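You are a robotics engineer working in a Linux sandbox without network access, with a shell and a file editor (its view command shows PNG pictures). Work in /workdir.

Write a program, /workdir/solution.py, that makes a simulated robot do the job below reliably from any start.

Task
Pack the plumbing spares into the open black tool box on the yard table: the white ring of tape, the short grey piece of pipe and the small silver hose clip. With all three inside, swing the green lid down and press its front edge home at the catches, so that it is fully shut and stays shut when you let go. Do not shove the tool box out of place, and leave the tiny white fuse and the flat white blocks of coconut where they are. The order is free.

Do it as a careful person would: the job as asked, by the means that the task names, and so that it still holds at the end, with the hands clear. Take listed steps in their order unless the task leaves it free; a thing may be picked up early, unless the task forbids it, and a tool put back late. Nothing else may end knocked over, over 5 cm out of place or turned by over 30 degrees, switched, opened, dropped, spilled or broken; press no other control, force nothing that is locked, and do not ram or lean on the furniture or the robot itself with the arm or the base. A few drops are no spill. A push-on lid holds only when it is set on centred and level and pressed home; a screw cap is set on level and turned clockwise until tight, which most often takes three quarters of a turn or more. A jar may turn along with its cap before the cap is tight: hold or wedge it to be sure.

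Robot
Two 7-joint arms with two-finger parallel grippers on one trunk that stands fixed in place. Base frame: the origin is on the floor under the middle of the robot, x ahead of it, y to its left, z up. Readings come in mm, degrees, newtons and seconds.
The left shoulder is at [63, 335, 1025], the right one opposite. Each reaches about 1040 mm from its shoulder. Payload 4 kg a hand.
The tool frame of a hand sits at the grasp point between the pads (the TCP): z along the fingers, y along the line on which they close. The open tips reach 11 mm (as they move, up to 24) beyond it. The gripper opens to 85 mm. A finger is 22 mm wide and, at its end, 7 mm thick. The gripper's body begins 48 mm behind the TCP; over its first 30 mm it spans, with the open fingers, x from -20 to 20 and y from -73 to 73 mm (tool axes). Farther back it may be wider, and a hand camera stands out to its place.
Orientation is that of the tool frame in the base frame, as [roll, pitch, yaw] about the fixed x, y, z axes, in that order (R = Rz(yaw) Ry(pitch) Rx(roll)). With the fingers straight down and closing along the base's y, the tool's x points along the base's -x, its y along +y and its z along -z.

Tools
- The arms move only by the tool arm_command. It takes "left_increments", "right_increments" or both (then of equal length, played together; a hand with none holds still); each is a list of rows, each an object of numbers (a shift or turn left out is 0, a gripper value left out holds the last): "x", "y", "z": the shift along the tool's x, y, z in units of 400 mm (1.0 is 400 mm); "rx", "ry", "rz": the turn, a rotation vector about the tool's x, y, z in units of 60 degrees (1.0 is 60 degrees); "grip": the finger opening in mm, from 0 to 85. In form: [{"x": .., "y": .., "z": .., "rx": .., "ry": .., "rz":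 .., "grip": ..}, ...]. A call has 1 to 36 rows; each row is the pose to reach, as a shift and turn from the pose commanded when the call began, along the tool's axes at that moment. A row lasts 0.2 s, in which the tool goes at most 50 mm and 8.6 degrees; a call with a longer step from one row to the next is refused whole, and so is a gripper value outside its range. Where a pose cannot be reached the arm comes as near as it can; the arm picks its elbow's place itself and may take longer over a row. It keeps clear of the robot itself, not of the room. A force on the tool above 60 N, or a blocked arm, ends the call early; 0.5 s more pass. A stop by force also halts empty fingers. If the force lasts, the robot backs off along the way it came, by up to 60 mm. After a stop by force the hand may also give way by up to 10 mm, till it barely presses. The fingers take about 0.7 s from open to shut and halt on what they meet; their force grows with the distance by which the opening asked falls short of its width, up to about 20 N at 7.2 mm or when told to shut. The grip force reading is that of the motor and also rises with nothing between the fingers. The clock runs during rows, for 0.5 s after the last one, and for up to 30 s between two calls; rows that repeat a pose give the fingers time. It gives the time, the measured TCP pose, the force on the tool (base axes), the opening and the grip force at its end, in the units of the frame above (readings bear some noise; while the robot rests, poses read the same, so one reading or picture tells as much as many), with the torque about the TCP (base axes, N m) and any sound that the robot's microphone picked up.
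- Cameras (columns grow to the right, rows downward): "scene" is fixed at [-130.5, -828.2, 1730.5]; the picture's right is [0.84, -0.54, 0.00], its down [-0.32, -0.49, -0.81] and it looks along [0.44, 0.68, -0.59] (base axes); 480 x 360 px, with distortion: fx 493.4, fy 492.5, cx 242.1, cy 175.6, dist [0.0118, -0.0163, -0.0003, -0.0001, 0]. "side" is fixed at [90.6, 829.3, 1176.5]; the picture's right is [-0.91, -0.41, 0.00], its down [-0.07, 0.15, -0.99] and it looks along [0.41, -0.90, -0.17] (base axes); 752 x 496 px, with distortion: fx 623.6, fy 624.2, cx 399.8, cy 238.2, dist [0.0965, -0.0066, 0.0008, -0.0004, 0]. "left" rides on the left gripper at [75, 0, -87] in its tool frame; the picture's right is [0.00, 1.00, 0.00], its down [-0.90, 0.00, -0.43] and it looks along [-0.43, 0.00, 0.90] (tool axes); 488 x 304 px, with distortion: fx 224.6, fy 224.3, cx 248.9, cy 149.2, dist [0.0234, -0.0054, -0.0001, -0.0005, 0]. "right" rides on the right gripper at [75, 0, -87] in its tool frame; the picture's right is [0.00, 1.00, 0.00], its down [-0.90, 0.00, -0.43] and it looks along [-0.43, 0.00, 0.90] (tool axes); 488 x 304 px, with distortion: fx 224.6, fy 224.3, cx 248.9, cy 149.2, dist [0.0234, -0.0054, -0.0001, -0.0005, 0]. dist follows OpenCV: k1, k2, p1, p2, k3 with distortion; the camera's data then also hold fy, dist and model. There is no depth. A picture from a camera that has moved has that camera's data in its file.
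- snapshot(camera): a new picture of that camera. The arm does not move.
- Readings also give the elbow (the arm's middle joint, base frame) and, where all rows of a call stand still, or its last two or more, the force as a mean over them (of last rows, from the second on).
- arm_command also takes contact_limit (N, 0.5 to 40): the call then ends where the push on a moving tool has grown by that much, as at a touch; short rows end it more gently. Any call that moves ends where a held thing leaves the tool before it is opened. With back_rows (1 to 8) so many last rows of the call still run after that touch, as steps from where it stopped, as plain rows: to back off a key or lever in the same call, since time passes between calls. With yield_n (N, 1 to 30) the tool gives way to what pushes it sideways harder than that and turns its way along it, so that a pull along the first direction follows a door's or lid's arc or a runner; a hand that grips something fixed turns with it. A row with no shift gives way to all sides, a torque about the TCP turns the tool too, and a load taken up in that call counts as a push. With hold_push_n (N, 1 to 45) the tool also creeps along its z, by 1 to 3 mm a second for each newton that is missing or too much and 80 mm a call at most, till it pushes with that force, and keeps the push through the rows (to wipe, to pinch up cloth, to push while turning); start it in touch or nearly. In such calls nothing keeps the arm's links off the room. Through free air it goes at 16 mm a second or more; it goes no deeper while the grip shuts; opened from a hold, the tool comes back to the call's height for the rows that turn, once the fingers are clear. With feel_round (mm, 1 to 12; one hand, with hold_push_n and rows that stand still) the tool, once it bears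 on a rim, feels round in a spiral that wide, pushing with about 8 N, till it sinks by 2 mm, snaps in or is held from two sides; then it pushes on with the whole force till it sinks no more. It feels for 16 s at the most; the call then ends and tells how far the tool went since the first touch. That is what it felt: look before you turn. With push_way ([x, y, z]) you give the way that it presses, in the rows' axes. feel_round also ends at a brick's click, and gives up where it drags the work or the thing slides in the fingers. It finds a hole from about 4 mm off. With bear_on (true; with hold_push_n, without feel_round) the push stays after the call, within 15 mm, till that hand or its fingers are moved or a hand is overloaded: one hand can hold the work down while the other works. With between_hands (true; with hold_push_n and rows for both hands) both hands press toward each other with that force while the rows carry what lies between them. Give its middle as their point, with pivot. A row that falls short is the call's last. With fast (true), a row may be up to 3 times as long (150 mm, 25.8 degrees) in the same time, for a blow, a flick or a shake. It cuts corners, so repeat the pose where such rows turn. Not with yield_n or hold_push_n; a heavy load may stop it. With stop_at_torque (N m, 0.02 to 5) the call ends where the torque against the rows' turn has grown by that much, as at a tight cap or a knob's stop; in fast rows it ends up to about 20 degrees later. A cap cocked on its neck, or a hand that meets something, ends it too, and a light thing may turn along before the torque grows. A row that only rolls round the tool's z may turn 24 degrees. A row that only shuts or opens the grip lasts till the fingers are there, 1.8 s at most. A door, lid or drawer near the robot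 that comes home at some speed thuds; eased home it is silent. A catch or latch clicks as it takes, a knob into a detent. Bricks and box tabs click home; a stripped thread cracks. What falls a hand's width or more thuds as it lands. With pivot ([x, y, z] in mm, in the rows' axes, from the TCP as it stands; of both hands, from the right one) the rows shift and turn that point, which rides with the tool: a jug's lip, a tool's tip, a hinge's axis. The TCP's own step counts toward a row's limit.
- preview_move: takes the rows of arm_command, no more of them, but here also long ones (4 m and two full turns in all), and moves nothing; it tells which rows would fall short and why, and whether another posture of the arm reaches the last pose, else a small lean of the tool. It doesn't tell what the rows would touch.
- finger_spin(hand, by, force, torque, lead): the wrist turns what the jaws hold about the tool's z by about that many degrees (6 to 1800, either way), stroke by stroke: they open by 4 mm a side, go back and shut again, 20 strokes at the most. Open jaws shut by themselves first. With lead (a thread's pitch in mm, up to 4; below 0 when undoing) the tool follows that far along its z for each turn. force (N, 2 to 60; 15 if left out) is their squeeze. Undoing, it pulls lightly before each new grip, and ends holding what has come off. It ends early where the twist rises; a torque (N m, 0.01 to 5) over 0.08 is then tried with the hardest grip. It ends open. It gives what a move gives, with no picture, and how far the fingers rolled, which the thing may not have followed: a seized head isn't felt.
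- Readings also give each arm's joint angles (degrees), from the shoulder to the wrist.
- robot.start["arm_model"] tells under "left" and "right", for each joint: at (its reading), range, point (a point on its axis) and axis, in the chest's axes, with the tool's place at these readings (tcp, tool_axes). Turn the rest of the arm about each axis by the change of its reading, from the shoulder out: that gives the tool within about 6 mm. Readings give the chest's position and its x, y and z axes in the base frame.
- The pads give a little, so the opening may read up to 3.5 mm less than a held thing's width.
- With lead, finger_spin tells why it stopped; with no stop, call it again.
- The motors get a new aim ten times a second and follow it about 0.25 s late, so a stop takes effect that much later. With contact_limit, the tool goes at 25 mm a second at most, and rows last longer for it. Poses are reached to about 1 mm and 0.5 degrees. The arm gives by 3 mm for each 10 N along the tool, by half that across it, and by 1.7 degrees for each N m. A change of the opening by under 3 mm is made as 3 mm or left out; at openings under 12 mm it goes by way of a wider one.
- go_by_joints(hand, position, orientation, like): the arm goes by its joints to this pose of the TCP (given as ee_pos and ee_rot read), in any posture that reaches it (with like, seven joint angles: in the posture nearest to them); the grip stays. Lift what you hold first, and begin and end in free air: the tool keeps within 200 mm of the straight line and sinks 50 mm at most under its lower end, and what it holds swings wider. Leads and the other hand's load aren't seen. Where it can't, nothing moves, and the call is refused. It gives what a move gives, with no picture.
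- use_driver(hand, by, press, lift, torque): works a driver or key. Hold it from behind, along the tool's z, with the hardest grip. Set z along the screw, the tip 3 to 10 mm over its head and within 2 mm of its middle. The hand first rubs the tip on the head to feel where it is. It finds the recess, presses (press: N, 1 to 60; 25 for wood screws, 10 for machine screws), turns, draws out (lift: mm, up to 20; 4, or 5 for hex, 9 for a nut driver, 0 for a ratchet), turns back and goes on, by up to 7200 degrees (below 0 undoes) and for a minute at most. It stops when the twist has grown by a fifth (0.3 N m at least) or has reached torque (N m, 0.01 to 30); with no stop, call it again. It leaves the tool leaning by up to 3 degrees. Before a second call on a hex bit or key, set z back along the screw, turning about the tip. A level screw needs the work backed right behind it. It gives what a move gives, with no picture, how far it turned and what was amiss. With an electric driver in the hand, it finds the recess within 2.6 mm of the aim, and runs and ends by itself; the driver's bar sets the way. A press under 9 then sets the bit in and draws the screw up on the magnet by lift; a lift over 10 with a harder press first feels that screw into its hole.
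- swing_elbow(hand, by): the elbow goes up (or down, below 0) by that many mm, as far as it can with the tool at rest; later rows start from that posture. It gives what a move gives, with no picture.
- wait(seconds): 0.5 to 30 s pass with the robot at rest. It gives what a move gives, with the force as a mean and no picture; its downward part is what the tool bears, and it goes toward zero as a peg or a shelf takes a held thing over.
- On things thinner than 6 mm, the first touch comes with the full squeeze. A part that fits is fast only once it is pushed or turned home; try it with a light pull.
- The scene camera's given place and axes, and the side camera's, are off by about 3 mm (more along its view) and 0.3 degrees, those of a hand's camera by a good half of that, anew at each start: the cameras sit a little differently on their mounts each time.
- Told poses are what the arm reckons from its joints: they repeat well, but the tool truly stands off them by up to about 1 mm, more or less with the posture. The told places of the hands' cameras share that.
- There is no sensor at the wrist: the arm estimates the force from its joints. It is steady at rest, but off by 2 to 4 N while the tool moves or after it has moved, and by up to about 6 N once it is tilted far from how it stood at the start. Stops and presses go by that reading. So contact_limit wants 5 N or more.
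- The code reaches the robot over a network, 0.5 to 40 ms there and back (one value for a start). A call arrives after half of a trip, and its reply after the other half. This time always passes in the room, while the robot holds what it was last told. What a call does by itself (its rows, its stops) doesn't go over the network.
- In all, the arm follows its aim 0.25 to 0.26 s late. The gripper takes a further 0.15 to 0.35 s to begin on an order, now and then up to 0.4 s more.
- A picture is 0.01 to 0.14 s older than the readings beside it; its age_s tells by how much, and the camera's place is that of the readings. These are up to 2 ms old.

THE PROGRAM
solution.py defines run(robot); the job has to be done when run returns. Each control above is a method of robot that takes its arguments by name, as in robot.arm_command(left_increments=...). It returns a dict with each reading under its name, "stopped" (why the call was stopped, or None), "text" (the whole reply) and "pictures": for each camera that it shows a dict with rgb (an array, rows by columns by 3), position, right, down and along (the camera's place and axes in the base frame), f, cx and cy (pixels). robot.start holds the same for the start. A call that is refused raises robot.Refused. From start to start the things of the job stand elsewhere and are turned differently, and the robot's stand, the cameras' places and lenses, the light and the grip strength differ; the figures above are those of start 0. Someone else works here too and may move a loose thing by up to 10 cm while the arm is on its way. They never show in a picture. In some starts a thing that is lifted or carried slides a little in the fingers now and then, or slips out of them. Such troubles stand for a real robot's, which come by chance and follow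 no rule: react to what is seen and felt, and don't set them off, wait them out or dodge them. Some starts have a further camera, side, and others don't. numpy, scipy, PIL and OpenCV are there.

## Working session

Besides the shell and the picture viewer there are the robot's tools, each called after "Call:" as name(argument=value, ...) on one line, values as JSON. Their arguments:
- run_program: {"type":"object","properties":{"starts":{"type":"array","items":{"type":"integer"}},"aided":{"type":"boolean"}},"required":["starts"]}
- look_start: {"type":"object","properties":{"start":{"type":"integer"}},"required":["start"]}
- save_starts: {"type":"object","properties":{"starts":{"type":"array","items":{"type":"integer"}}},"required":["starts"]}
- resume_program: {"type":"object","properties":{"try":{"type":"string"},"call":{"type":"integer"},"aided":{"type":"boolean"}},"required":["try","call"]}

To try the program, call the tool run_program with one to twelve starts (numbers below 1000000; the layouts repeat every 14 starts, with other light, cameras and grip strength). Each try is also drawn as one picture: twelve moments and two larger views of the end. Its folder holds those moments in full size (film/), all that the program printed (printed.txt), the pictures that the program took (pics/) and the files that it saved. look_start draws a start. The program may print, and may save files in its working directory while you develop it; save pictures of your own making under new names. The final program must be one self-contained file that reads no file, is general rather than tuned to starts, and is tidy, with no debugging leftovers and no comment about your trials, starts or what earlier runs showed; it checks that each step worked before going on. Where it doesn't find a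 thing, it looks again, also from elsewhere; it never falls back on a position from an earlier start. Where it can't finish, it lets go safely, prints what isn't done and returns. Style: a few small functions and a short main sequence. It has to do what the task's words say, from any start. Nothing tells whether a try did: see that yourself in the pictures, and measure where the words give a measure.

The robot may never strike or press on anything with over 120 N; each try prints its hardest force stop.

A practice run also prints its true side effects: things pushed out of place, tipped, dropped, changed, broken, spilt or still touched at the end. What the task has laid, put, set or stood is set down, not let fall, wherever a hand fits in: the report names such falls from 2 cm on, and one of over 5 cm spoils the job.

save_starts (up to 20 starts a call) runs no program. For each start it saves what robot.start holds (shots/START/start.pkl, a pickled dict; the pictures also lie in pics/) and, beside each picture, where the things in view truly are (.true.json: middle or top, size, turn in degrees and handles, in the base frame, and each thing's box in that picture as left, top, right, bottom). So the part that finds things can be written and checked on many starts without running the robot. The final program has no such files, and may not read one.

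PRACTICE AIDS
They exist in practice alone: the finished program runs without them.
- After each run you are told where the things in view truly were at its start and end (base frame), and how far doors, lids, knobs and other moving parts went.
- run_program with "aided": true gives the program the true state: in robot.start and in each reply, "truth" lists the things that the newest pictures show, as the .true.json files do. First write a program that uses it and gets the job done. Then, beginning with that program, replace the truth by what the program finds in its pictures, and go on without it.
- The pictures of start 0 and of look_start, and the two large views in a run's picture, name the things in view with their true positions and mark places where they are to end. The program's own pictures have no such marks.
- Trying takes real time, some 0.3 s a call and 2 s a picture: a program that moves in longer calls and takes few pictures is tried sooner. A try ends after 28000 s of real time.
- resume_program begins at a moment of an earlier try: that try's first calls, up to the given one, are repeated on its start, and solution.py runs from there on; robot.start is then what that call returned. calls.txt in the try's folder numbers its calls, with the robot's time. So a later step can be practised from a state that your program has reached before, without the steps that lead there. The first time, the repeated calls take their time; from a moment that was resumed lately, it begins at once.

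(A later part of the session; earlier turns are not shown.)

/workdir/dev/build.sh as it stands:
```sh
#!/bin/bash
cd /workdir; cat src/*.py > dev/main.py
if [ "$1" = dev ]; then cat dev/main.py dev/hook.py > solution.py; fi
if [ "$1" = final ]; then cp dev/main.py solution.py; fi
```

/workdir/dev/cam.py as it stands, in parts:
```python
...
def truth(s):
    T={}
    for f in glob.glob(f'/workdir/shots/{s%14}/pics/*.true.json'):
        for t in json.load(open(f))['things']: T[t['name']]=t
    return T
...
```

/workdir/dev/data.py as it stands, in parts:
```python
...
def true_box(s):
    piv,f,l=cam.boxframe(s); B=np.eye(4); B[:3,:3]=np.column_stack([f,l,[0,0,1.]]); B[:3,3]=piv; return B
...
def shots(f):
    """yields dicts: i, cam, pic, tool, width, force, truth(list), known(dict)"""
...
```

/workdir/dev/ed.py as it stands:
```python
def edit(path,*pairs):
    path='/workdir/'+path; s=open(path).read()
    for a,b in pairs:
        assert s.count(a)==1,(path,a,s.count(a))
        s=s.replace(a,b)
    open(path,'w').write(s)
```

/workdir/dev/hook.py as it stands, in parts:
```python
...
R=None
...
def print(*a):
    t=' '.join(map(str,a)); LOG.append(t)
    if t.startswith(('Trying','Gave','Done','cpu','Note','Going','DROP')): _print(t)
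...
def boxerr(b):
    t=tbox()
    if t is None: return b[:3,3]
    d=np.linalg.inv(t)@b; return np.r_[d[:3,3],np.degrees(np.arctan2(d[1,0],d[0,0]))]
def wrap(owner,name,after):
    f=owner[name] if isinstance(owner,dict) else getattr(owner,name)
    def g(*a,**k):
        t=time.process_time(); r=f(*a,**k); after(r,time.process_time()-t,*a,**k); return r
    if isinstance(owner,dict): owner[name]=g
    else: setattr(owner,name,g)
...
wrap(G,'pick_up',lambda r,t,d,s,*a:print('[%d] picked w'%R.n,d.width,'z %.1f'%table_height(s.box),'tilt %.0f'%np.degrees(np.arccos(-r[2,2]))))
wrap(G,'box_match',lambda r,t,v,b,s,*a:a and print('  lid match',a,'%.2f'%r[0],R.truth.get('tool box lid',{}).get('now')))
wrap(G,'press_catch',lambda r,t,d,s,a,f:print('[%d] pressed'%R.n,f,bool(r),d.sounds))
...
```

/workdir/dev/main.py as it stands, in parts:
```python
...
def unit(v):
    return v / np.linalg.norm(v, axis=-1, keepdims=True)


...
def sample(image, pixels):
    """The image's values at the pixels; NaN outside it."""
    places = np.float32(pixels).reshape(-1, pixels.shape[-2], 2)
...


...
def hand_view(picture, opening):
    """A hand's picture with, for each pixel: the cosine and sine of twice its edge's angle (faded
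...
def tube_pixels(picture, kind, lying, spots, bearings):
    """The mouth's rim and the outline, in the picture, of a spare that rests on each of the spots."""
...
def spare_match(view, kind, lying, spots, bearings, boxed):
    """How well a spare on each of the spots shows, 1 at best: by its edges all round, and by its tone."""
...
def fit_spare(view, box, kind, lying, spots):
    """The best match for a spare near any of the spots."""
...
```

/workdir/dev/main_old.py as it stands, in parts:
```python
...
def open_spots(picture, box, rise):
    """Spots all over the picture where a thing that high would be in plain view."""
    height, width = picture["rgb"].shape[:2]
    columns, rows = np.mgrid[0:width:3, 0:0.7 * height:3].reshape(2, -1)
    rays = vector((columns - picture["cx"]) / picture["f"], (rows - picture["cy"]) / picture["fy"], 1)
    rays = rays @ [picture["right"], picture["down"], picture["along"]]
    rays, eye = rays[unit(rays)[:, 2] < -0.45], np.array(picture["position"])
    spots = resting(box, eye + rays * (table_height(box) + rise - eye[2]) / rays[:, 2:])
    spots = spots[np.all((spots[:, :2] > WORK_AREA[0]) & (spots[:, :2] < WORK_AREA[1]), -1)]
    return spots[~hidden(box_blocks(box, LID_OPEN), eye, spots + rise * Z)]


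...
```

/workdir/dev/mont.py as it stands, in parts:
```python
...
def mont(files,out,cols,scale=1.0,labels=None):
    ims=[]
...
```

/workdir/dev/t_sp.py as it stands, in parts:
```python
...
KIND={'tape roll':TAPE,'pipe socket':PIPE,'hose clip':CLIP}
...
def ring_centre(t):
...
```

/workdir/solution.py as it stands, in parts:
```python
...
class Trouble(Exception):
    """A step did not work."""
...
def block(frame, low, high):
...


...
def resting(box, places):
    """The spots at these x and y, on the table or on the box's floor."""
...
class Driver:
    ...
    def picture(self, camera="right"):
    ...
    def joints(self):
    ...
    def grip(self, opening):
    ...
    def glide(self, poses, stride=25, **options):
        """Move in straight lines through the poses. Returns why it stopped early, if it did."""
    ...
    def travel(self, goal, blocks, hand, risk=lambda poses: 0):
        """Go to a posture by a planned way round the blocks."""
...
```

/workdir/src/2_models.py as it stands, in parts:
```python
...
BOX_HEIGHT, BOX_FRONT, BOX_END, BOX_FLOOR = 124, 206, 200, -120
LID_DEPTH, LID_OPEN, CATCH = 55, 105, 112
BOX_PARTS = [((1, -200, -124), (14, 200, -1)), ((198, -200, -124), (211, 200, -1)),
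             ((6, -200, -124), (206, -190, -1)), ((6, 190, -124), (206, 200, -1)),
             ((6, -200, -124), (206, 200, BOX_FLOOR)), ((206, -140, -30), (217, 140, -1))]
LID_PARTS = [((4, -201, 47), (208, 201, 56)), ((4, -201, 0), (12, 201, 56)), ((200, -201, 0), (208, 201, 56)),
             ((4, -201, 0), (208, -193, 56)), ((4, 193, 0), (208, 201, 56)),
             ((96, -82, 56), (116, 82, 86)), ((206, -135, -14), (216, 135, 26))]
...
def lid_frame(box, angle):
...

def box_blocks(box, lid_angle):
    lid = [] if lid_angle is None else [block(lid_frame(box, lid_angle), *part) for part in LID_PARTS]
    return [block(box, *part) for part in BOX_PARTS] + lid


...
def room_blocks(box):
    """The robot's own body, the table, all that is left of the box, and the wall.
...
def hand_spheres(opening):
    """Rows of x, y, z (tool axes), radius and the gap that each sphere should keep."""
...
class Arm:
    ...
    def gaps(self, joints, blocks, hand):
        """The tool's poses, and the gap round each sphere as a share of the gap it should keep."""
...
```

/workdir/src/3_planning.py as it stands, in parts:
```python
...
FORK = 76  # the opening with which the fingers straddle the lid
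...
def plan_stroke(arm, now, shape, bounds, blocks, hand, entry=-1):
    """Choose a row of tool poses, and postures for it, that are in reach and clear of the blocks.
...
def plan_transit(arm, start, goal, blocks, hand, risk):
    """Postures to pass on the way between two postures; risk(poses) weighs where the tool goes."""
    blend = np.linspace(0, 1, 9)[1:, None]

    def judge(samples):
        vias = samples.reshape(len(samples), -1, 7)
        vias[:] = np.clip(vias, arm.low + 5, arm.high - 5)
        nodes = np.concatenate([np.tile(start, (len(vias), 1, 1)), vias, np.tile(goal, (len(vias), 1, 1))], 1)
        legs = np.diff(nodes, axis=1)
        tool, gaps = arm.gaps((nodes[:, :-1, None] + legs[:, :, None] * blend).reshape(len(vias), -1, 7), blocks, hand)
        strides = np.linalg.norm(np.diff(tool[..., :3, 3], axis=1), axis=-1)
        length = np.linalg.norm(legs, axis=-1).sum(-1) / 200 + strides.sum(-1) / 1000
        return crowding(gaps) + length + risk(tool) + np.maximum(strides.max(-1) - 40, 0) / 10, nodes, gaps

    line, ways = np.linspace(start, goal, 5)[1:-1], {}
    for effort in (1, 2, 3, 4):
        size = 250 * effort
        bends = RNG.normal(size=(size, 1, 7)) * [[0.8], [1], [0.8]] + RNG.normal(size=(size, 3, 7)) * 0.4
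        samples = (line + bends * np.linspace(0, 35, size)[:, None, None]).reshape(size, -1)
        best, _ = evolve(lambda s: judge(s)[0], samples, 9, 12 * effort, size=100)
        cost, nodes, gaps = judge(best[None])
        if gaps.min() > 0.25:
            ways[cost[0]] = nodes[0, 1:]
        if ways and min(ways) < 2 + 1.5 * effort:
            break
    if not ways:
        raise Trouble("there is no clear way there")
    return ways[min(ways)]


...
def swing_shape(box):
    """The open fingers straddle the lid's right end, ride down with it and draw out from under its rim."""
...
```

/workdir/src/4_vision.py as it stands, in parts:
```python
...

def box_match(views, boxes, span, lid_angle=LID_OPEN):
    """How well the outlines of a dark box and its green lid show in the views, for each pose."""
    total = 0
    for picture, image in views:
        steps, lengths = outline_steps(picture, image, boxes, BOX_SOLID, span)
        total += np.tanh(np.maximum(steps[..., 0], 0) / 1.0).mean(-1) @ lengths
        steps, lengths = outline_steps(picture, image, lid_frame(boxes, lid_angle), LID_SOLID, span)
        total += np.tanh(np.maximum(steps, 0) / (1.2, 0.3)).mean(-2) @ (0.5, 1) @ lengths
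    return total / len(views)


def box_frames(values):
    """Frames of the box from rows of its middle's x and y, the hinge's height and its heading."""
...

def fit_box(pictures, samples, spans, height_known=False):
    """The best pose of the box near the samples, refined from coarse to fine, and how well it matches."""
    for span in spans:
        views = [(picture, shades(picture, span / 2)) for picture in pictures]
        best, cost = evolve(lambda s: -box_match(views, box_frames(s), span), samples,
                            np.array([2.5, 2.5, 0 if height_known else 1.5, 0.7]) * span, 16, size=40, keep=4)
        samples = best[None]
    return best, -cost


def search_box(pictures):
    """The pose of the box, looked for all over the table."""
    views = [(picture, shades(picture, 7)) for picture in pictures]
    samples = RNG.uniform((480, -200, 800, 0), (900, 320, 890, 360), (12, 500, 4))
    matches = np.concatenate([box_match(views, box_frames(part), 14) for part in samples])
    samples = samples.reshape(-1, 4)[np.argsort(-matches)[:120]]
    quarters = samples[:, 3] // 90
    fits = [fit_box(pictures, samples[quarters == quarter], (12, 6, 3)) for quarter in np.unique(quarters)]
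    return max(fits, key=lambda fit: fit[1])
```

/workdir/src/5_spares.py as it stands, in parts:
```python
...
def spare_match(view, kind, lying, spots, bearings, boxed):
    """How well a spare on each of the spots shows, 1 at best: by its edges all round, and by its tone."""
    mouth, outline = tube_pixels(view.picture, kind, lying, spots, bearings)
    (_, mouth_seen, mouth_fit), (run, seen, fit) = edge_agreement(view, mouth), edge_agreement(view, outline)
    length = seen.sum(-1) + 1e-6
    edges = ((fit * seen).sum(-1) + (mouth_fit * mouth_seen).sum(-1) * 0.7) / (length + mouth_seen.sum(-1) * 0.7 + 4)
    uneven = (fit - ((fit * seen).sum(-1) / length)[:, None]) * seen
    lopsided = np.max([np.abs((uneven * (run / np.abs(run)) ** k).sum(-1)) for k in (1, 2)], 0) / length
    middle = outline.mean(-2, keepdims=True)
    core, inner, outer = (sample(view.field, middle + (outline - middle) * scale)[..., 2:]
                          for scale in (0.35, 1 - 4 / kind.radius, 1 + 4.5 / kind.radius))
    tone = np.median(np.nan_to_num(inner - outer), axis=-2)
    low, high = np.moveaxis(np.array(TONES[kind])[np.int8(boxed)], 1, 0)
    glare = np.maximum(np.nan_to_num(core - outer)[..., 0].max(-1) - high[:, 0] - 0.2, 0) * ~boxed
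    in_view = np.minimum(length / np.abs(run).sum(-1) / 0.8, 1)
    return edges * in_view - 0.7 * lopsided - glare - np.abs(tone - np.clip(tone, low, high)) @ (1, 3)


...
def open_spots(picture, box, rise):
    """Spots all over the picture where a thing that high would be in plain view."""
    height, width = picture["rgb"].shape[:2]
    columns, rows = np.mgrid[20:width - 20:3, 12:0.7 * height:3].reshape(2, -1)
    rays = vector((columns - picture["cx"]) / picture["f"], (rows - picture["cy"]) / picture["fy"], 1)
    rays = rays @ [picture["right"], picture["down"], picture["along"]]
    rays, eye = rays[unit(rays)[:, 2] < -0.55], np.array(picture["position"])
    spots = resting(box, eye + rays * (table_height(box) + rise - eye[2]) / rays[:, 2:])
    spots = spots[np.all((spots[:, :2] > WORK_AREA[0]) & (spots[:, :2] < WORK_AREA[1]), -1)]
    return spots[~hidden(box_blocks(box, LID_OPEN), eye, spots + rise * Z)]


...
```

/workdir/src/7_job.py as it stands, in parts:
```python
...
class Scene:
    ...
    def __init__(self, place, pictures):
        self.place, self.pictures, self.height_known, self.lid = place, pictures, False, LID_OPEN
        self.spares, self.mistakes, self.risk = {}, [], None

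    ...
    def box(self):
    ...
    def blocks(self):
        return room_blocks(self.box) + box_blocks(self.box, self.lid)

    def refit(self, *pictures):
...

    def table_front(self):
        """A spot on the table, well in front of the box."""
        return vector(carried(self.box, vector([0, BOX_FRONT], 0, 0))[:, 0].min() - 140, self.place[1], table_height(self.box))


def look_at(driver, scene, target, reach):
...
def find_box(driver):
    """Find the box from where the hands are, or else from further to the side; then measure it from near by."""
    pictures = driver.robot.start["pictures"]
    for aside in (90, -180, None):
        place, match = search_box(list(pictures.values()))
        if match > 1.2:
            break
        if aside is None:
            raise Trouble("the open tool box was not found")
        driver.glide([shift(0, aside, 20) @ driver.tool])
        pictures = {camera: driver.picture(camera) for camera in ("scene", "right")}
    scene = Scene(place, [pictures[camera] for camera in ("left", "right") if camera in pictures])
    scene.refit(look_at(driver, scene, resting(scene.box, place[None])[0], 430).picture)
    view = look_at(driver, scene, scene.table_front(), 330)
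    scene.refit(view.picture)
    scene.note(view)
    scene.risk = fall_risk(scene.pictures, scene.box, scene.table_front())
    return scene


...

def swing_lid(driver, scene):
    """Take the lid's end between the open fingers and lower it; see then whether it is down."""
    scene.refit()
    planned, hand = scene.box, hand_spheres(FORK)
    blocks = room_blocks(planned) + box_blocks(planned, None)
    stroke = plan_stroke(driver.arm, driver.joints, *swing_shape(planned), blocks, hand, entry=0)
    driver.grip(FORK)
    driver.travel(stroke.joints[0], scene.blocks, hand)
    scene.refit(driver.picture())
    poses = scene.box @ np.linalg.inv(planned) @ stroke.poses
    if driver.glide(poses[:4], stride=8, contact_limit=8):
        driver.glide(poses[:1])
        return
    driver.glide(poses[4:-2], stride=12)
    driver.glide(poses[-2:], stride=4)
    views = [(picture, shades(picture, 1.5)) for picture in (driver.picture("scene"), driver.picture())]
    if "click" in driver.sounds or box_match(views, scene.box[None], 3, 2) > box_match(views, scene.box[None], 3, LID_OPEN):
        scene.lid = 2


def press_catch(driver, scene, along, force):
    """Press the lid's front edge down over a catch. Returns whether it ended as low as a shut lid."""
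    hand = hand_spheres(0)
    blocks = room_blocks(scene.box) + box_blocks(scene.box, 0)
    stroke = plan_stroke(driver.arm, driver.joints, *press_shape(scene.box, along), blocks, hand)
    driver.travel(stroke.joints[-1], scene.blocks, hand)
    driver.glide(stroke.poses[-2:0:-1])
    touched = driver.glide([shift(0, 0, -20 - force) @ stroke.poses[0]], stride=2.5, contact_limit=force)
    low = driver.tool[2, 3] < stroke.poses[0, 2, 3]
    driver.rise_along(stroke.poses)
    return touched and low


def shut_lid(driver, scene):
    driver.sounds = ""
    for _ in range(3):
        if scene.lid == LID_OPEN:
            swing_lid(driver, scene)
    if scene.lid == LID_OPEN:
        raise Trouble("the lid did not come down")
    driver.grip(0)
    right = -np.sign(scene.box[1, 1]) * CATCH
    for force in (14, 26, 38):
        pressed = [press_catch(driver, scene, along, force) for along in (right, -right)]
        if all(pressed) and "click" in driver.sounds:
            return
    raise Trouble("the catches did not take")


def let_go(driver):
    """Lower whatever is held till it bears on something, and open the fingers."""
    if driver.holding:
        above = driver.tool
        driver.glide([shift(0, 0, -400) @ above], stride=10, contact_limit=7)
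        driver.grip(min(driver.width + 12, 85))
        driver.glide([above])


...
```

```bash
cd /workdir && ls runs | tail -40; ls dev; cat dev/t_see2.py; cat dev/rec.py; cat runs/017_start56/dev.txt | head -70
```

```text
011_start0
011_start1
011_start4
012_start1
012_start2
012_start3
012_start5
012_start6
012_start7
012_start8
013_start10
013_start11
013_start13
013_start16
013_start26
013_start38
013_start39
013_start9
014_start204
014_start208
015_start40
015_start41
015_start42
015_start43
016_start44
016_start45
016_start46
016_start47
016_start48
016_start49
017_start50
017_start51
017_start52
017_start53
017_start54
017_start55
017_start56
017_start57
018_start54
019_start55
__pycache__
aided1.py
aided2.py
build.sh
cal_box.py
cam.py
crops.py
data.py
drop1.py
ed.py
held.py
hook.py
inject
kin0.py
lib0.py
main.py
main_old.py
mont.py
ov.py
ov2.py
plat.py
rec.py
room.py
summ.py
t_bear.py
t_box.py
t_box2.py
t_box3.py
t_crop.py
t_edge.py
t_feat.py
t_feat2.py
t_feat3.py
t_feat4.py
t_feat5.py
t_fork.py
t_fork2.py
t_fork3.py
t_fuse.py
t_haz.py
t_log.py
t_ly.py
t_one.py
t_ortho.py
t_plan.py
t_rest.py
t_route.py
t_see.py
t_see2.py
t_slips.py
t_sp.py
t_sp2.py
t_swing.py
wall.py
from t_sp import *
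import pickle
R=pickle.load(open('/tmp/see0.pkl','rb'))+pickle.load(open('/tmp/see1.pkl','rb')); ims=[];lab=[]
print('time',np.mean([r['dt'] for r in R]))
for k in SPARES:
    A=[r for r in R if r['kind']==k.name and r['dist']<480]
    err=lambda r:np.linalg.norm((r['s'].spot-r['c'])[:2]) if r['c'] is not None else 99
    hit=[r for r in A if r['s'] and err(r)<10]; false=sorted([r for r in R if r['kind']==k.name and r['s'] and err(r)>=10],key=lambda r:-r['s'].match); miss=[r for r in A if not r['s'] and r['clear']]
    print(k.name,'hit',len(hit),np.percentile([r['s'].match for r in hit],(0,3,10,50)),'err',np.percentile([err(r) for r in hit],(50,90,100)),'lying wrong',sum(r['s'].lying!=r['ly'] for r in hit),'miss',len(miss),'false',len(false),np.array([r['s'].match for r in false]))
    for tag,L in(('f',false[:20]),('m',miss[:8])):
        for r in L: ims.append(r['crop']); lab.append('%s%s%s %s/%d'%(tag,k.name[0],'%.2f'%r['s'].match if r['s'] else '',r['run'].split('start')[1],r['i']))
mont(ims,'/workdir/view/a.png',14,1.4,lab)
import pickle, numpy as np, time
class Rec:
    """logging proxy round the robot"""
    def __init__(s,robot,verbose=True):
        s._r=robot; s.start=robot.start; s.Refused=robot.Refused; s.log=[('start',{},robot.start)]; s.truth={}; s.coco={}; s.verbose=verbose; s._note(robot.start); s.n=0
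    def _note(s,rep):
        for t in rep.get('truth',[]) or []:
            if t['name']=='coconut piece': s.coco[tuple(np.round(np.array(t['centre'])/20))]=t
            else: s.truth[t['name']]=t
    def __getattr__(s,name):
        def f(**kw):
            try: rep=getattr(s._r,name)(**kw)
            except s.Refused as e:
                print('   REFUSED',name,e,{k:np.round(v).tolist() for k,v in kw.items() if k in('position','orientation','like')}); raise
            s.n+=1; s._note(rep); s.log.append((name,kw,rep))
            if 'right_ee_pos' in rep:
                ex={k:v for k,v in rep.items() if not k.startswith(('left_','right_','chest','right joints','left joints','stopped in')) and k not in('text','time','truth','pictures') and v}
                if 'changed by as much' in str(ex.get('stopped')): ex.pop('stopped')
                dev=''
                if name=='go_by_joints' and kw['hand']=='right':
                    d=np.abs(np.array(rep['right_joint angles'])-kw['like']).max()
                    if d>8: dev='JOINT DEV %.0f'%d
                if s.verbose or ex or dev: print('  [%d] %.0fs'%(s.n,rep['time']),name[:5],rep['right_ee_pos'],'F',rep['right_ft_force'],'w',rep['right_gripper_width'],dev,str(ex)[:200] if ex else '')
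            return rep
        return f
    def save(s): pickle.dump(s.log,open('log.pkl','wb'))
search_box 1.87 [ 0.1 -0.5  0.2 -0.1]
[6] refit [ 0.  -0.7 -1.7 -0. ]
[11] refit [-0.3 -0.1 -1.6 -0. ]
[11]   see t 0.91 (323,-83) e2 | p 0.83 (455,34) e1 | h 0.67 (454,-19) e2
[16]   see t 0.92 (323,-83) e3 | h 0.53 (454,-21) e4
[22]   see t 0.94 (325,-82) e1
[24]   low t 0.90 (324,-82) e1
[28] picked w 45.6 z 719.7 tilt 0
  [32] 61s arm_c [528.5, -90.1, 1124.8] F [-1.8, 2.5, -1.5] w 70.6  {'heard': 'thud, thud'}
DROP tape [ 528.4  -90.  1124.7]
Trying again: the arm was stopped on its way: the held thing left the tool.
[40]   see p 0.81 (456,33) e2 | h 0.63 (456,-20) e2
[45]   see p 0.81 (457,34) e1 | h 0.67 (456,-21) e3
[50]   see p 0.87 (456,33) e2 | h 0.66 (454,-21) e3
    plan cost 5.1 2s n1
[55]   see p 0.77 (457,34) e2 | h 0.50 (457,-19) e2
[60]   see p 0.84 (455,33) e2 | h 0.69 (455,-19) e2
[65]   see t 0.94 (685,-33) e1
[71]   see t 0.94 (685,-33) e1
[73]   low t 0.89 (685,-33) e2
[77] picked w 46.4 z 719.7 tilt 0
[92]   see t 0.95 (692,-10) e2
[97]   see p 0.85 (456,33) e2 | h 0.61 (455,-19) e2
[103]   see p 0.86 (457,34) e1 | h 0.63 (454,-19) e2
[105]   low p -0.39 (447,26) e77
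Trying again: the pipe is no longer under the fingers.
[113]   see p 0.83 (517,-8) e1 | h 0.63 (455,-19) e1
    plan cost 8.0 6s n6
[119]   see h 0.66 (457,-20) e2
[119]   low p 0.31 (524,-7) e7
Trying again: the pipe is not where it seemed to be.
[126]   see p 0.87 (517,-8) e1 | h 0.65 (455,-19) e1
    plan cost 8.0 6s n6
[132]   see h 0.63 (456,-20) e2
[132]   low p 0.36 (524,-7) e7
Trying again: the pipe is not where it seemed to be.
[139]   see p 0.83 (517,-8) e1 | h 0.72 (455,-19) e2
    plan cost 7.9 6s n6
[145]   see h 0.56 (463,-20) e7
[145]   low p 0.37 (523,-8) e6
Trying again: the pipe is not where it seemed to be.
[152]   see p 0.84 (517,-8) e1 | h 0.71 (455,-19) e2
    plan cost 8.0 6s n6
[158]   see h 0.61 (456,-20) e2
[158]   low p 0.40 (525,-7) e8
Trying again: the pipe is not where it seemed to be.
[165]   see p 0.85 (516,-8) e1 | h 0.67 (456,-20) e2
    plan cost 7.9 6s n6
[171]   see h 0.52 (456,-21) e3
[171]   low p 0.36 (523,-7) e6
Trying again: the pipe is not where it seemed to be.
[178]   see p 0.84 (517,-8) e1 | h 0.70 (456,-19) e1
    plan cost 8.1 6s n6
[184]   see h 0.56 (456,-19) e1
[184]   low p 0.48 (525,-6) e8
Trying again: the pipe is not where it seemed to be.
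[191]   see p 0.85 (517,-9) e2 | h 0.70 (455,-19) e2
    plan cost 8.0 6s n6
[197]   see h 0.54 (457,-19) e1
[197]   low p 0.44 (524,-8) e7
Trying again: the pipe is not where it seemed to be.
[204]   see p 0.83 (517,-9) e2 | h 0.71 (456,-20) e2
    plan cost 8.0 6s n6
[210]   see h 0.59 (456,-20) e2
[210]   low p 0.45 (524,-8) e7
Trying again: the pipe is not where it seemed to be.
[217]   see p 0.83 (517,-8) e1 | h 0.69 (455,-20) e2
    plan cost 8.0 6s n6
[223]   see h 0.54 (463,-20) e7
[223]   low p 0.23 (517,-8) e1
```

```bash
cd /workdir && cat dev/t_one.py; cat dev/t_sp.py; cat dev/t_crop.py; cat dev/data.py
```

```text
from t_sp import *
f,i=sys.argv[1],int(sys.argv[2])
for x in shots('/workdir/runs/'+f):
    if x['i']==i:
        print(x['tool'],x['pic']['position']); box=true_box(x['s']); v=hand_view(x['pic'],x['width'])
        for t in x['truth']:
            if t['name'] in KIND:
                k=KIND[t['name']]; c,ly=ring_centre(t); S=open_spots(x['pic'],box,k.height/2)
                print(t['name'],c,project(x['pic'],c[None]),unit(c-x['pic']['position']),np.linalg.norm(S-c,axis=1).min(),fit_spare(v,box,k,ly,c[None]))
import sys,time; sys.path.insert(0,'/workdir/dev')
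from main import *
from data import *
from mont import mont
np.set_printoptions(precision=2,suppress=True,linewidth=200)
KIND={'tape roll':TAPE,'pipe socket':PIPE,'hose clip':CLIP}
def cases(pat='00[78]_*'):
    for f in runs(pat):
        for x in shots(f):
            if x['cam']!='right' or x['force']>10 or not x['truth']: continue
            yield x
def ring_centre(t):
    c=np.array(t['centre'],float); lying=45<t['tilt']<135; k=KIND[t['name']]
    if k is CLIP and not lying: a=np.radians(t['yaw']); c[:2]-=3.3*np.array([np.cos(a),np.sin(a)])
    c[2]=724 if c[2]-(k.radius if lying else k.height/2)>721.9 else 720
    return c,lying
if __name__=='__main__':
    R=[]
    x=next(cases()); print(camera_tool(x['pic'])-x['tool'])
    for x in cases():
        p=x['pic']; F=edge_field(p,x['width'],0.8)
        for t in x['truth']:
            if t['name'] not in KIND: continue
            k=KIND[t['name']]; c,ly=ring_centre(t); uv=project(p,c[None])[0]
            if not(15<uv[0]<473 and 15<uv[1]<160): continue
            g=np.arange(-6,6.1,0.75); S=(c+vector(g[:,None],g,0)).reshape(-1,3)
            best=max(((m.max(),S[m.argmax()]-c) for b in (np.arange(0,180,10.) if ly else [0.]) for m in [spare_match(p,F,k,ly,S,np.full(len(S),b))]),key=lambda a:a[0])
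            R.append((list(KIND).index(t['name']),np.linalg.norm(c-p['position']),c[2]>722,ly,best[0],*best[1][:2],x['s'],x['i']))
    R=np.array(R)
    for k in range(3):
        for box in(0,1):
            for lo,hi in((0,190),(190,270),(270,420),(420,900)):
                r=R[(R[:,0]==k)&(R[:,2]==box)&(R[:,1]>=lo)&(R[:,1]<hi)]
                if len(r): print(k,'box' if box else 'tab',lo,len(r),'score',np.percentile(r[:,4],(0,10,50,100)),'err',np.percentile(np.hypot(r[:,5],r[:,6]),(50,90,100)),[tuple(map(int,a[-2:])) for a in r[np.argsort(r[:,4])[:3]]])
    print(R[R[:,3]==1])
from t_sp import *
f=sys.argv[1]; name=sys.argv[2]; ims=[];lab=[]
for x in shots('/workdir/runs/'+f):
    if str(x['i']) in sys.argv[3:]:
        t=x['known'][name]; u,v=project(x['pic'],np.array([t['centre']]))[0].astype(int)
        ims.append(np.pad(x['pic']['rgb'],((40,40),(40,40),(0,0)))[v:v+80,u:u+80,::-1].copy()); lab.append(str(x['i']))
mont(ims,'/workdir/view/a.png',5,3.5,lab)
import sys,pickle,glob,os; sys.path.insert(0,'/workdir/dev')
import numpy as np
from scipy.spatial.transform import Rotation
import cam
def true_box(s):
    piv,f,l=cam.boxframe(s); B=np.eye(4); B[:3,:3]=np.column_stack([f,l,[0,0,1.]]); B[:3,3]=piv; return B
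def runs(pat='00[678]_*'):
    return sorted(f for f in glob.glob('/workdir/runs/'+pat) if os.path.exists(f+'/log.pkl') and os.path.basename(f)>'006')
def shots(f):
    """yields dicts: i, cam, pic, tool, width, force, truth(list), known(dict)"""
    L=pickle.load(open(f+'/log.pkl','rb')); last=None; known={}; s=int(f.split('start')[1])
    for i,(n,k,r) in enumerate(L):
        if 'right_ee_pos' in r: last=r
        for t in r.get('truth') or []: known[t['name']]=t
        for c,p in (r.get('pictures') or {}).items():
            T=np.eye(4); T[:3,:3]=Rotation.from_euler('xyz',last['right_ee_rot'],degrees=True).as_matrix(); T[:3,3]=last['right_ee_pos']
            yield dict(i=i,s=s,cam=c,pic=p,tool=T,width=last['right_gripper_width'],force=last['right_grip_force'],truth=r.get('truth') or [],known=dict(known),run=os.path.basename(f))
```

```bash
cd /workdir/dev && cat > t_ovl.py <<'E'
from t_sp import *
# run name indices: crop with outline overlays at the true place, and match components
f=sys.argv[1]; name=sys.argv[2]; ims=[];lab=[]
for x in shots('/workdir/runs/'+f):
    if str(x['i']) in sys.argv[3:]:
        t=x['known'][name]; k=KIND[name]; c,ly=ring_centre(t); p=x['pic']; v=hand_view(p,x['width']); box=true_box(x['s'])
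        print(t); 
        s=fit_spare(v,box,k,ly,c[None]); print(s)
        for spot in (c,s.spot):
            mouth,outline=tube_pixels(p,k,ly,spot[None],np.array([s.bearing*1.0]))
            middle=outline.mean(-2,keepdims=True)
            core,inner,outer=(sample(v.field,middle+(outline-middle)*sc)[...,2:] for sc in (0.35,1-4/k.radius,1+4.5/k.radius))
            print('tone',np.median(np.nan_to_num(inner-outer),axis=-2),'glare',np.nan_to_num(core-outer)[...,0].max(-1),spare_match(v,k,ly,spot[None],np.array([s.bearing*1.0]),np.array([False])))
            im=cv2.resize(p['rgb'][...,::-1].copy(),None,fx=6,fy=6,interpolation=cv2.INTER_CUBIC)
            for L in (mouth,outline): cv2.polylines(im,np.int32((L+0.5)*6),False,(0,255,0),1)
            u,w=np.int32(middle[0,0]*6); ims.append(np.pad(im,((200,200),(200,200),(0,0)))[w:w+400,u:u+400].copy()); lab.append(str(x['i']))
mont(ims,'/workdir/view/a.png',4,1,lab)
E
OMP_NUM_THREADS=1 python t_ovl.py 017_start56 'pipe socket' 119 184
```

```text
{'name': 'pipe socket', 'centre': [517.0, -7.0, 735.0], 'size': [28.0, 28.0, 30.0], 'yaw': -145.0, 'tilt': 0, 'foot_top_z': [720.0, 750.0]}
Spare(kind=Kind(name='pipe', radius=14, bore=10.5, height=30), spot=array([516.69,  -7.87, 720.  ]), bearing=np.float64(0.0), lying=False, match=np.float64(0.25496042984910283))
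tone [[0.18 0.24]] glare [1.03] [0.18]
tone [[0.18 0.24]] glare [1.02] [0.25]
{'name': 'pipe socket', 'centre': [517.0, -7.0, 735.0], 'size': [28.0, 28.0, 30.0], 'yaw': -145.0, 'tilt': 0, 'foot_top_z': [720.0, 750.0]}
Spare(kind=Kind(name='pipe', radius=14, bore=10.5, height=30), spot=array([524.52,  -5.68, 720.  ]), bearing=np.float64(0.0), lying=False, match=np.float64(0.47386212661308846))
tone [[0.15 0.25]] glare [1.05] [0.14]
tone [[0.26 0.22]] glare [0.42] [0.47]
```

View /workdir/view/a.png

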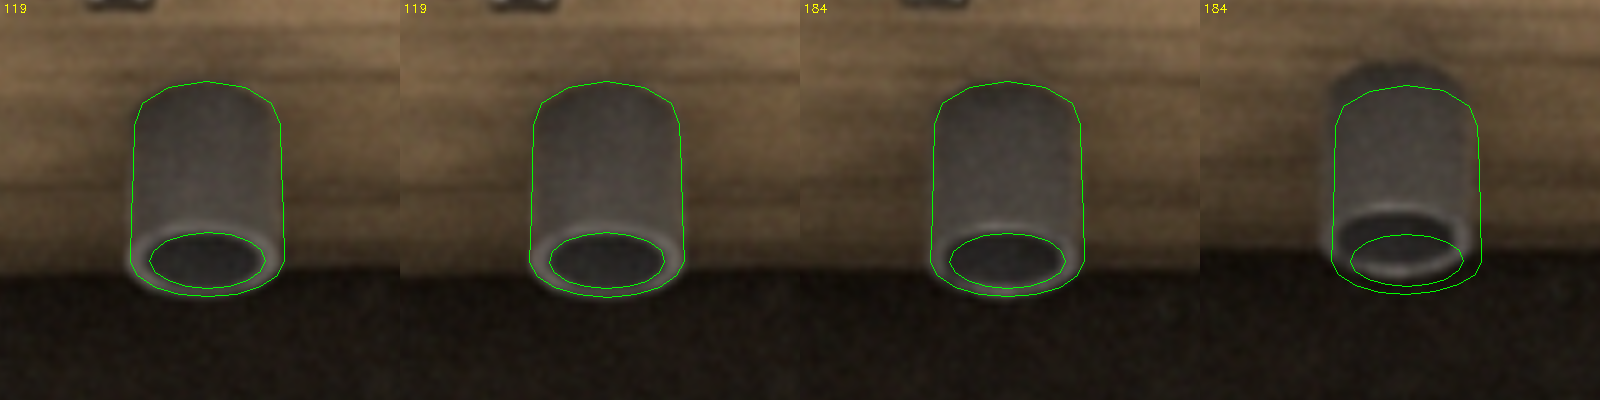

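```bash
cd /workdir/dev && cat ed.py t_see.py t_fuse.py; python - <<'E'
from ed import edit
edit('src/5_spares.py',("""    glare = np.maximum(np.nan_to_num(core - outer)[..., 0].max(-1) - high[:, 0] - 0.2, 0) * ~boxed
""","""    ground = np.median(np.nan_to_num(outer[..., 0], nan=9), axis=-1)
    glare = np.maximum(np.nan_to_num(core[..., 0]).max(-1) - ground - high[:, 0] - 0.2, 0) * ~boxed
"""),("unit(rays)[:, 2] < -0.55","unit(rays)[:, 2] < -0.45"))
E
bash build.sh none
```

```text
def edit(path,*pairs):
    path='/workdir/'+path; s=open(path).read()
    for a,b in pairs:
        assert s.count(a)==1,(path,a,s.count(a))
        s=s.replace(a,b)
    open(path,'w').write(s)
from t_sp import *
import pickle
part=int(sys.argv[1]); R=[]
for n,x in enumerate(cases(sys.argv[2] if len(sys.argv)>2 else '0[01]*')):
    if n%2!=part: continue
    if x['known']['tool box lid']['now']<100 or 73<x['width']<80: continue
    p=x['pic']
    if x['run']=='016_start49' and x['i']>415: continue
    if p['position'][2]<925: continue
    box=true_box(x['s']%14); v=hand_view(p,x['width']); t0=time.time(); f=find_spares(v,box,[]); dt=time.time()-t0
    for name,k in KIND.items():
        t=[t for t in x['truth'] if t['name']==name and t['centre'][2]>715]; s=f.get(k); c=ly=None; clear=False
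        if t:
            c,ly=ring_centre(t[0]); px=tube_pixels(p,k,ly,c[None],0.)[1]
            clear=np.isfinite(sample(v.field,px)).all() and not hidden(box_blocks(box,105),np.array(p['position']),c+vector([-1,1,0,0],[0,0,-1,1],0)*k.radius).any() and unit(c-p['position'])[2]<-0.6
        at=s.spot if s else c
        if at is None: continue
        u,w=np.clip(project(p,at[None]+5*Z)[0].astype(int),0,(487,303))
        R.append(dict(run=x['run'],i=x['i'],kind=k.name,s=s,c=c,ly=ly,clear=clear,dist=np.linalg.norm(at-p['position']),dt=dt,crop=np.pad(p['rgb'],((40,40),(40,40),(0,0)))[w:w+80,u:u+80,::-1].copy()))
pickle.dump(R,open('/tmp/see%d.pkl'%part,'wb'))
from t_sp import *
import pickle
part=int(sys.argv[1]); R=[]
for n,x in enumerate(cases('01[0-6]*')):
    if n%2!=part or x['known']['tool box lid']['now']<100 or (x['run']=='016_start49' and x['i']>415): continue
    box=true_box(x['s']%14); v=None
    for t in x['truth']:
        if t['name'] in('hose clip','cartridge fuse') and t['centre'][2]>715:
            c=ring_centre(t)[0] if t['name']=='hose clip' else np.array(t['centre']); uv=project(x['pic'],c[None])[0]
            if not(20<uv[0]<468 and 12<uv[1]<200) or unit(c-x['pic']['position'])[2]>-0.55: continue
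            v=v or hand_view(x['pic'],x['width']); g=4 if t['name']=='hose clip' else 24
            s=fit_spare(v,box,CLIP,False,c+np.mgrid[-g:g+1:2,-g:g+1:2,:1].reshape(3,-1).T)
            if s.match<0.3: continue
            o=tube_pixels(x['pic'],CLIP,False,s.spot[None],0.)[1]; m=o.mean(-2,keepdims=True)
            outer=np.nanmedian(sample(v.field,m+(o-m)*1.43)[0,:,2:],0); core=sample(v.field,m+(o-m)*0.62)[0,:,2:]-outer; c2=sample(v.field,m+(o-m)*0.35)[0,:,2:]-outer
            R.append((t['name']=='hose clip',in_box(box,c[None])[0],s.match,*np.nanmax(core,0),*np.nanmax(c2,0),*outer))
pickle.dump(R,open('/tmp/f%d.pkl'%part,'wb'))
```

```bash
cd /workdir/dev && export OMP_NUM_THREADS=1; time (timeout 560 python t_see.py 0 '01[2-6]*' & timeout 560 python t_see.py 1 '01[2-6]*'; wait); python t_see2.py
```

```text
time 1.6326137339005449
tape hit 84 [0.53 0.62 0.75 0.91] err [2.32 4.57 6.51] lying wrong 1 miss 0 false 1 [0.65]
pipe hit 72 [0.53 0.57 0.65 0.72] err [2.12 3.66 8.62] lying wrong 0 miss 18 false 1 [0.52]
hose clip hit 115 [0.41 0.42 0.46 0.68] err [2.73 5.66 8.47] lying wrong 19 miss 9 false 12 [0.57 0.57 0.52 0.52 0.49 0.49 0.49 0.42 0.42 0.42 0.41 0.41]
real	9m20.018s
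user	18m24.077s
sys	0m2.707s
```

View /workdir/view/a.png

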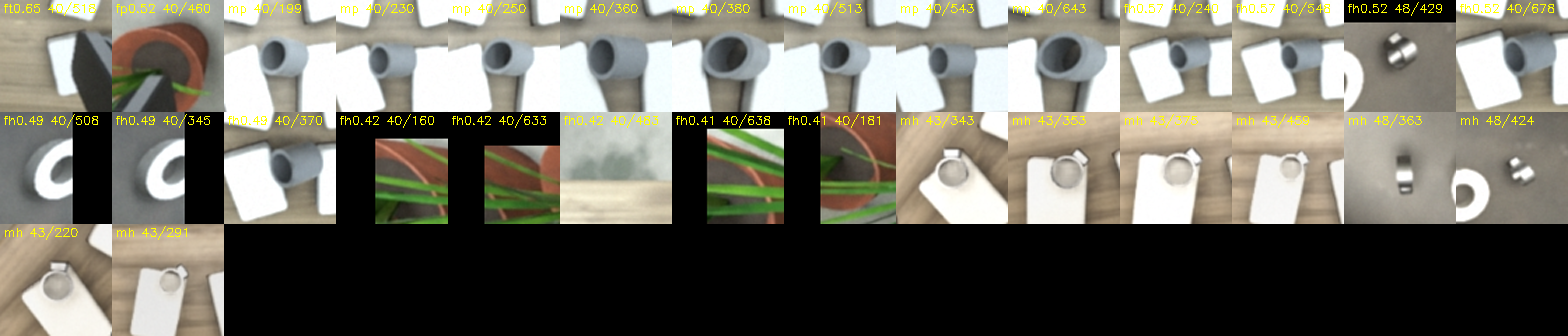

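```bash
cd /workdir/dev && python - <<'E'
from ed import edit
edit('src/3_planning.py',("""        if gaps.min() > 0.25:
""","""        if np.all(gaps > np.minimum(0.25, gaps[:, -1:] - 0.05)):
"""))
edit('src/4_vision.py',("def box_match(views, boxes, span, lid_angle=LID_OPEN):","def box_match(views, boxes, span, lid_angle):"),
("def fit_box(pictures, samples, spans, height_known=False):","def fit_box(pictures, samples, spans, height_known=False, lid_angle=LID_OPEN):"),
("-box_match(views, box_frames(s), span), samples,","-box_match(views, box_frames(s), span, lid_angle), samples,"),
("box_match(views, box_frames(part), 14)","box_match(views, box_frames(part), 14, LID_OPEN)"))
edit('src/2_models.py',("LID_DEPTH, LID_OPEN, CATCH = 55, 105, 112","LID_DEPTH, CATCH = 55, 112\nLID_OPEN, LID_DOWN = 105, 2  # the lid's angle as it stands open, and as it rests on the catches"),
("""def box_blocks(box, lid_angle):
    lid = [] if lid_angle is None else [block(lid_frame(box, lid_angle), *part) for part in LID_PARTS]
    return [block(box, *part) for part in BOX_PARTS] + lid
""","""def box_blocks(box, *lid_angles):
    lids = [block(lid_frame(box, angle), *part) for angle in lid_angles for part in LID_PARTS]
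    return [block(box, *part) for part in BOX_PARTS] + lids
"""))
s=open('/workdir/src/7_job.py').read()
a=s.index('def swing_lid'); b=s.index('def press_catch')
s=s[:a]+'''def swing_lid(driver, scene, margin):
    """Take the lid's end between the open fingers and lower it."""
    scene.refit()
    planned, hand = scene.box, hand_spheres(FORK)
    blocks = room_blocks(planned) + box_blocks(planned)
    stroke = plan_stroke(driver.arm, driver.joints, *swing_shape(planned), blocks, hand + (0, 0, 0, margin, 0), entry=0)
    driver.grip(FORK)
    driver.travel(stroke.joints[0], scene.blocks, hand)
    scene.refit(driver.picture())
    poses = scene.box @ np.linalg.inv(planned) @ stroke.poses
    if driver.glide(poses[:4], stride=8, contact_limit=8):
        driver.glide(poses[:1])
        raise Trouble("the fingers met something on their way round the lid")
    driver.glide(poses[4:-2], stride=12)
    driver.glide(poses[-2:], stride=4)
    scene.lids = LID_OPEN, LID_DOWN


def lid_is_down(driver, scene):
    """Look down on the box, to see how its lid stands and to measure its place anew."""
    scene.pictures = [look_at(driver, scene, scene.middle(), 430).picture]
    fits = {angle: fit_box(scene.pictures, scene.place[None], (8, 4, 2), True, angle) for angle in (LID_OPEN, LID_DOWN)}
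    angle = max(fits, key=lambda angle: fits[angle][1])
    scene.place, scene.lids = fits[angle][0], [angle]
    return angle == LID_DOWN


def lower_lid(driver, scene):
    for margin in (0, 3, 5, 1, 0):
        try:
            swing_lid(driver, scene, margin)
        except Trouble as trouble:
            print(f"Trying again: {trouble}.")
        if lid_is_down(driver, scene):
            return
    raise Trouble("the lid did not come down")


'''+s[b:]
a=s.index('def shut_lid'); b=s.index('def let_go')
s=s[:a]+'''def shut_lid(driver, scene):
    driver.sounds = ""
    lower_lid(driver, scene)
    driver.grip(0)
    right = -np.sign(scene.box[1, 1]) * CATCH
    for force in (14, 26, 38):
        pressed = [press_catch(driver, scene, along, force) for along in (right, -right)]
        if all(pressed) and "click" in driver.sounds:
            return
    raise Trouble("the catches did not take")


'''+s[b:]
open('/workdir/src/7_job.py','w').write(s)
edit('src/7_job.py',("self.place, self.pictures, self.height_known, self.lid = place, pictures, False, LID_OPEN\n","self.place, self.pictures, self.height_known = place, pictures, False\n        self.lids = [LID_OPEN]  # the angles at which the lid may stand\n"),
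("box_blocks(self.box, self.lid)","box_blocks(self.box, *self.lids)"),
("scene.lids = LID_OPEN, LID_DOWN","scene.lids = [LID_OPEN, LID_DOWN]"),
("""    def table_front(self):
""","""    def middle(self):
        return resting(self.box, self.place[None])[0]

    def table_front(self):
"""),
("look_at(driver, scene, resting(scene.box, place[None])[0], 430)","look_at(driver, scene, scene.middle(), 430)"))
edit('dev/hook.py',("""wrap(G,'box_match',lambda r,t,v,b,s,*a:a and print('  lid match',a,'%.2f'%r[0],R.truth.get('tool box lid',{}).get('now')))""",
"""wrap(G,'fit_box',lambda r,t,p,s,sp,*a:len(a)==2 and print('  lid match',a[1],'%.2f'%r[1],R.truth.get('tool box lid',{}).get('now'),boxerr(box_frames(r[0]))))"""))
E
grep -n "scene.lid\b" ../src/*; echo 0 > inject; bash build.sh dev; python -c "import ast;ast.parse(open('/workdir/solution.py').read())"; cat t_fork.py
```

```text
from t_sp import *
import pickle
for f in runs(sys.argv[1]):
    L=pickle.load(open(f+'/log.pkl','rb')); s=int(f.split('start')[1]); known={}
    for i,(n,k,r) in enumerate(L):
        if n=='arm_command' and k.get('contact_limit')==8:
            box=true_box(s%14); T=pose(Rotation.from_euler('xyz',r['right_ee_rot'],degrees=True).as_matrix(),r['right_ee_pos'])
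            loc=np.linalg.inv(lid_frame(box,105))@T; H=hand_spheres(76)
            tips=carried(loc,vector([-11,11]*2,np.repeat([-38,38],2),tip_reach(76))); side=-np.sign(box[1,1])
            outer=tips[np.argsort(-tips[:,2])[:2]]; inner=tips[np.argsort(tips[:,2])[:2]]
            g=distance([block(lid_frame(box,105),*p) for p in LID_PARTS],carried(T,H[:,:3]))-H[:,3]
            b0=np.array(known['tool box']['centre']); b1=next((t['centre'] for t in L[min(i+2,len(L)-1)][2].get('truth',[]) if t['name']=='tool box'),None)
            prev=[q for _,_,q in L[:i] if 'right_ft_force' in q][-1]
            print(f[-11:],'STOP' if r['stopped'] else '    ','hold %.0f'%loc[0,3],'fwd',loc[:3,2],'bite',(200-side*outer[:,1]).round(),(200-side*inner[:,1]).round(),'z',outer[:,2].round(),inner[:,2].round(),'gap %.1f #%d'%(g.min(),g.argmin()),'dF',np.subtract(r['right_ft_force'],prev['right_ft_force']).round(),'moved',b1 and (b1-b0)[:2])
        for t in r.get('truth') or []: known[t['name']]=t
```

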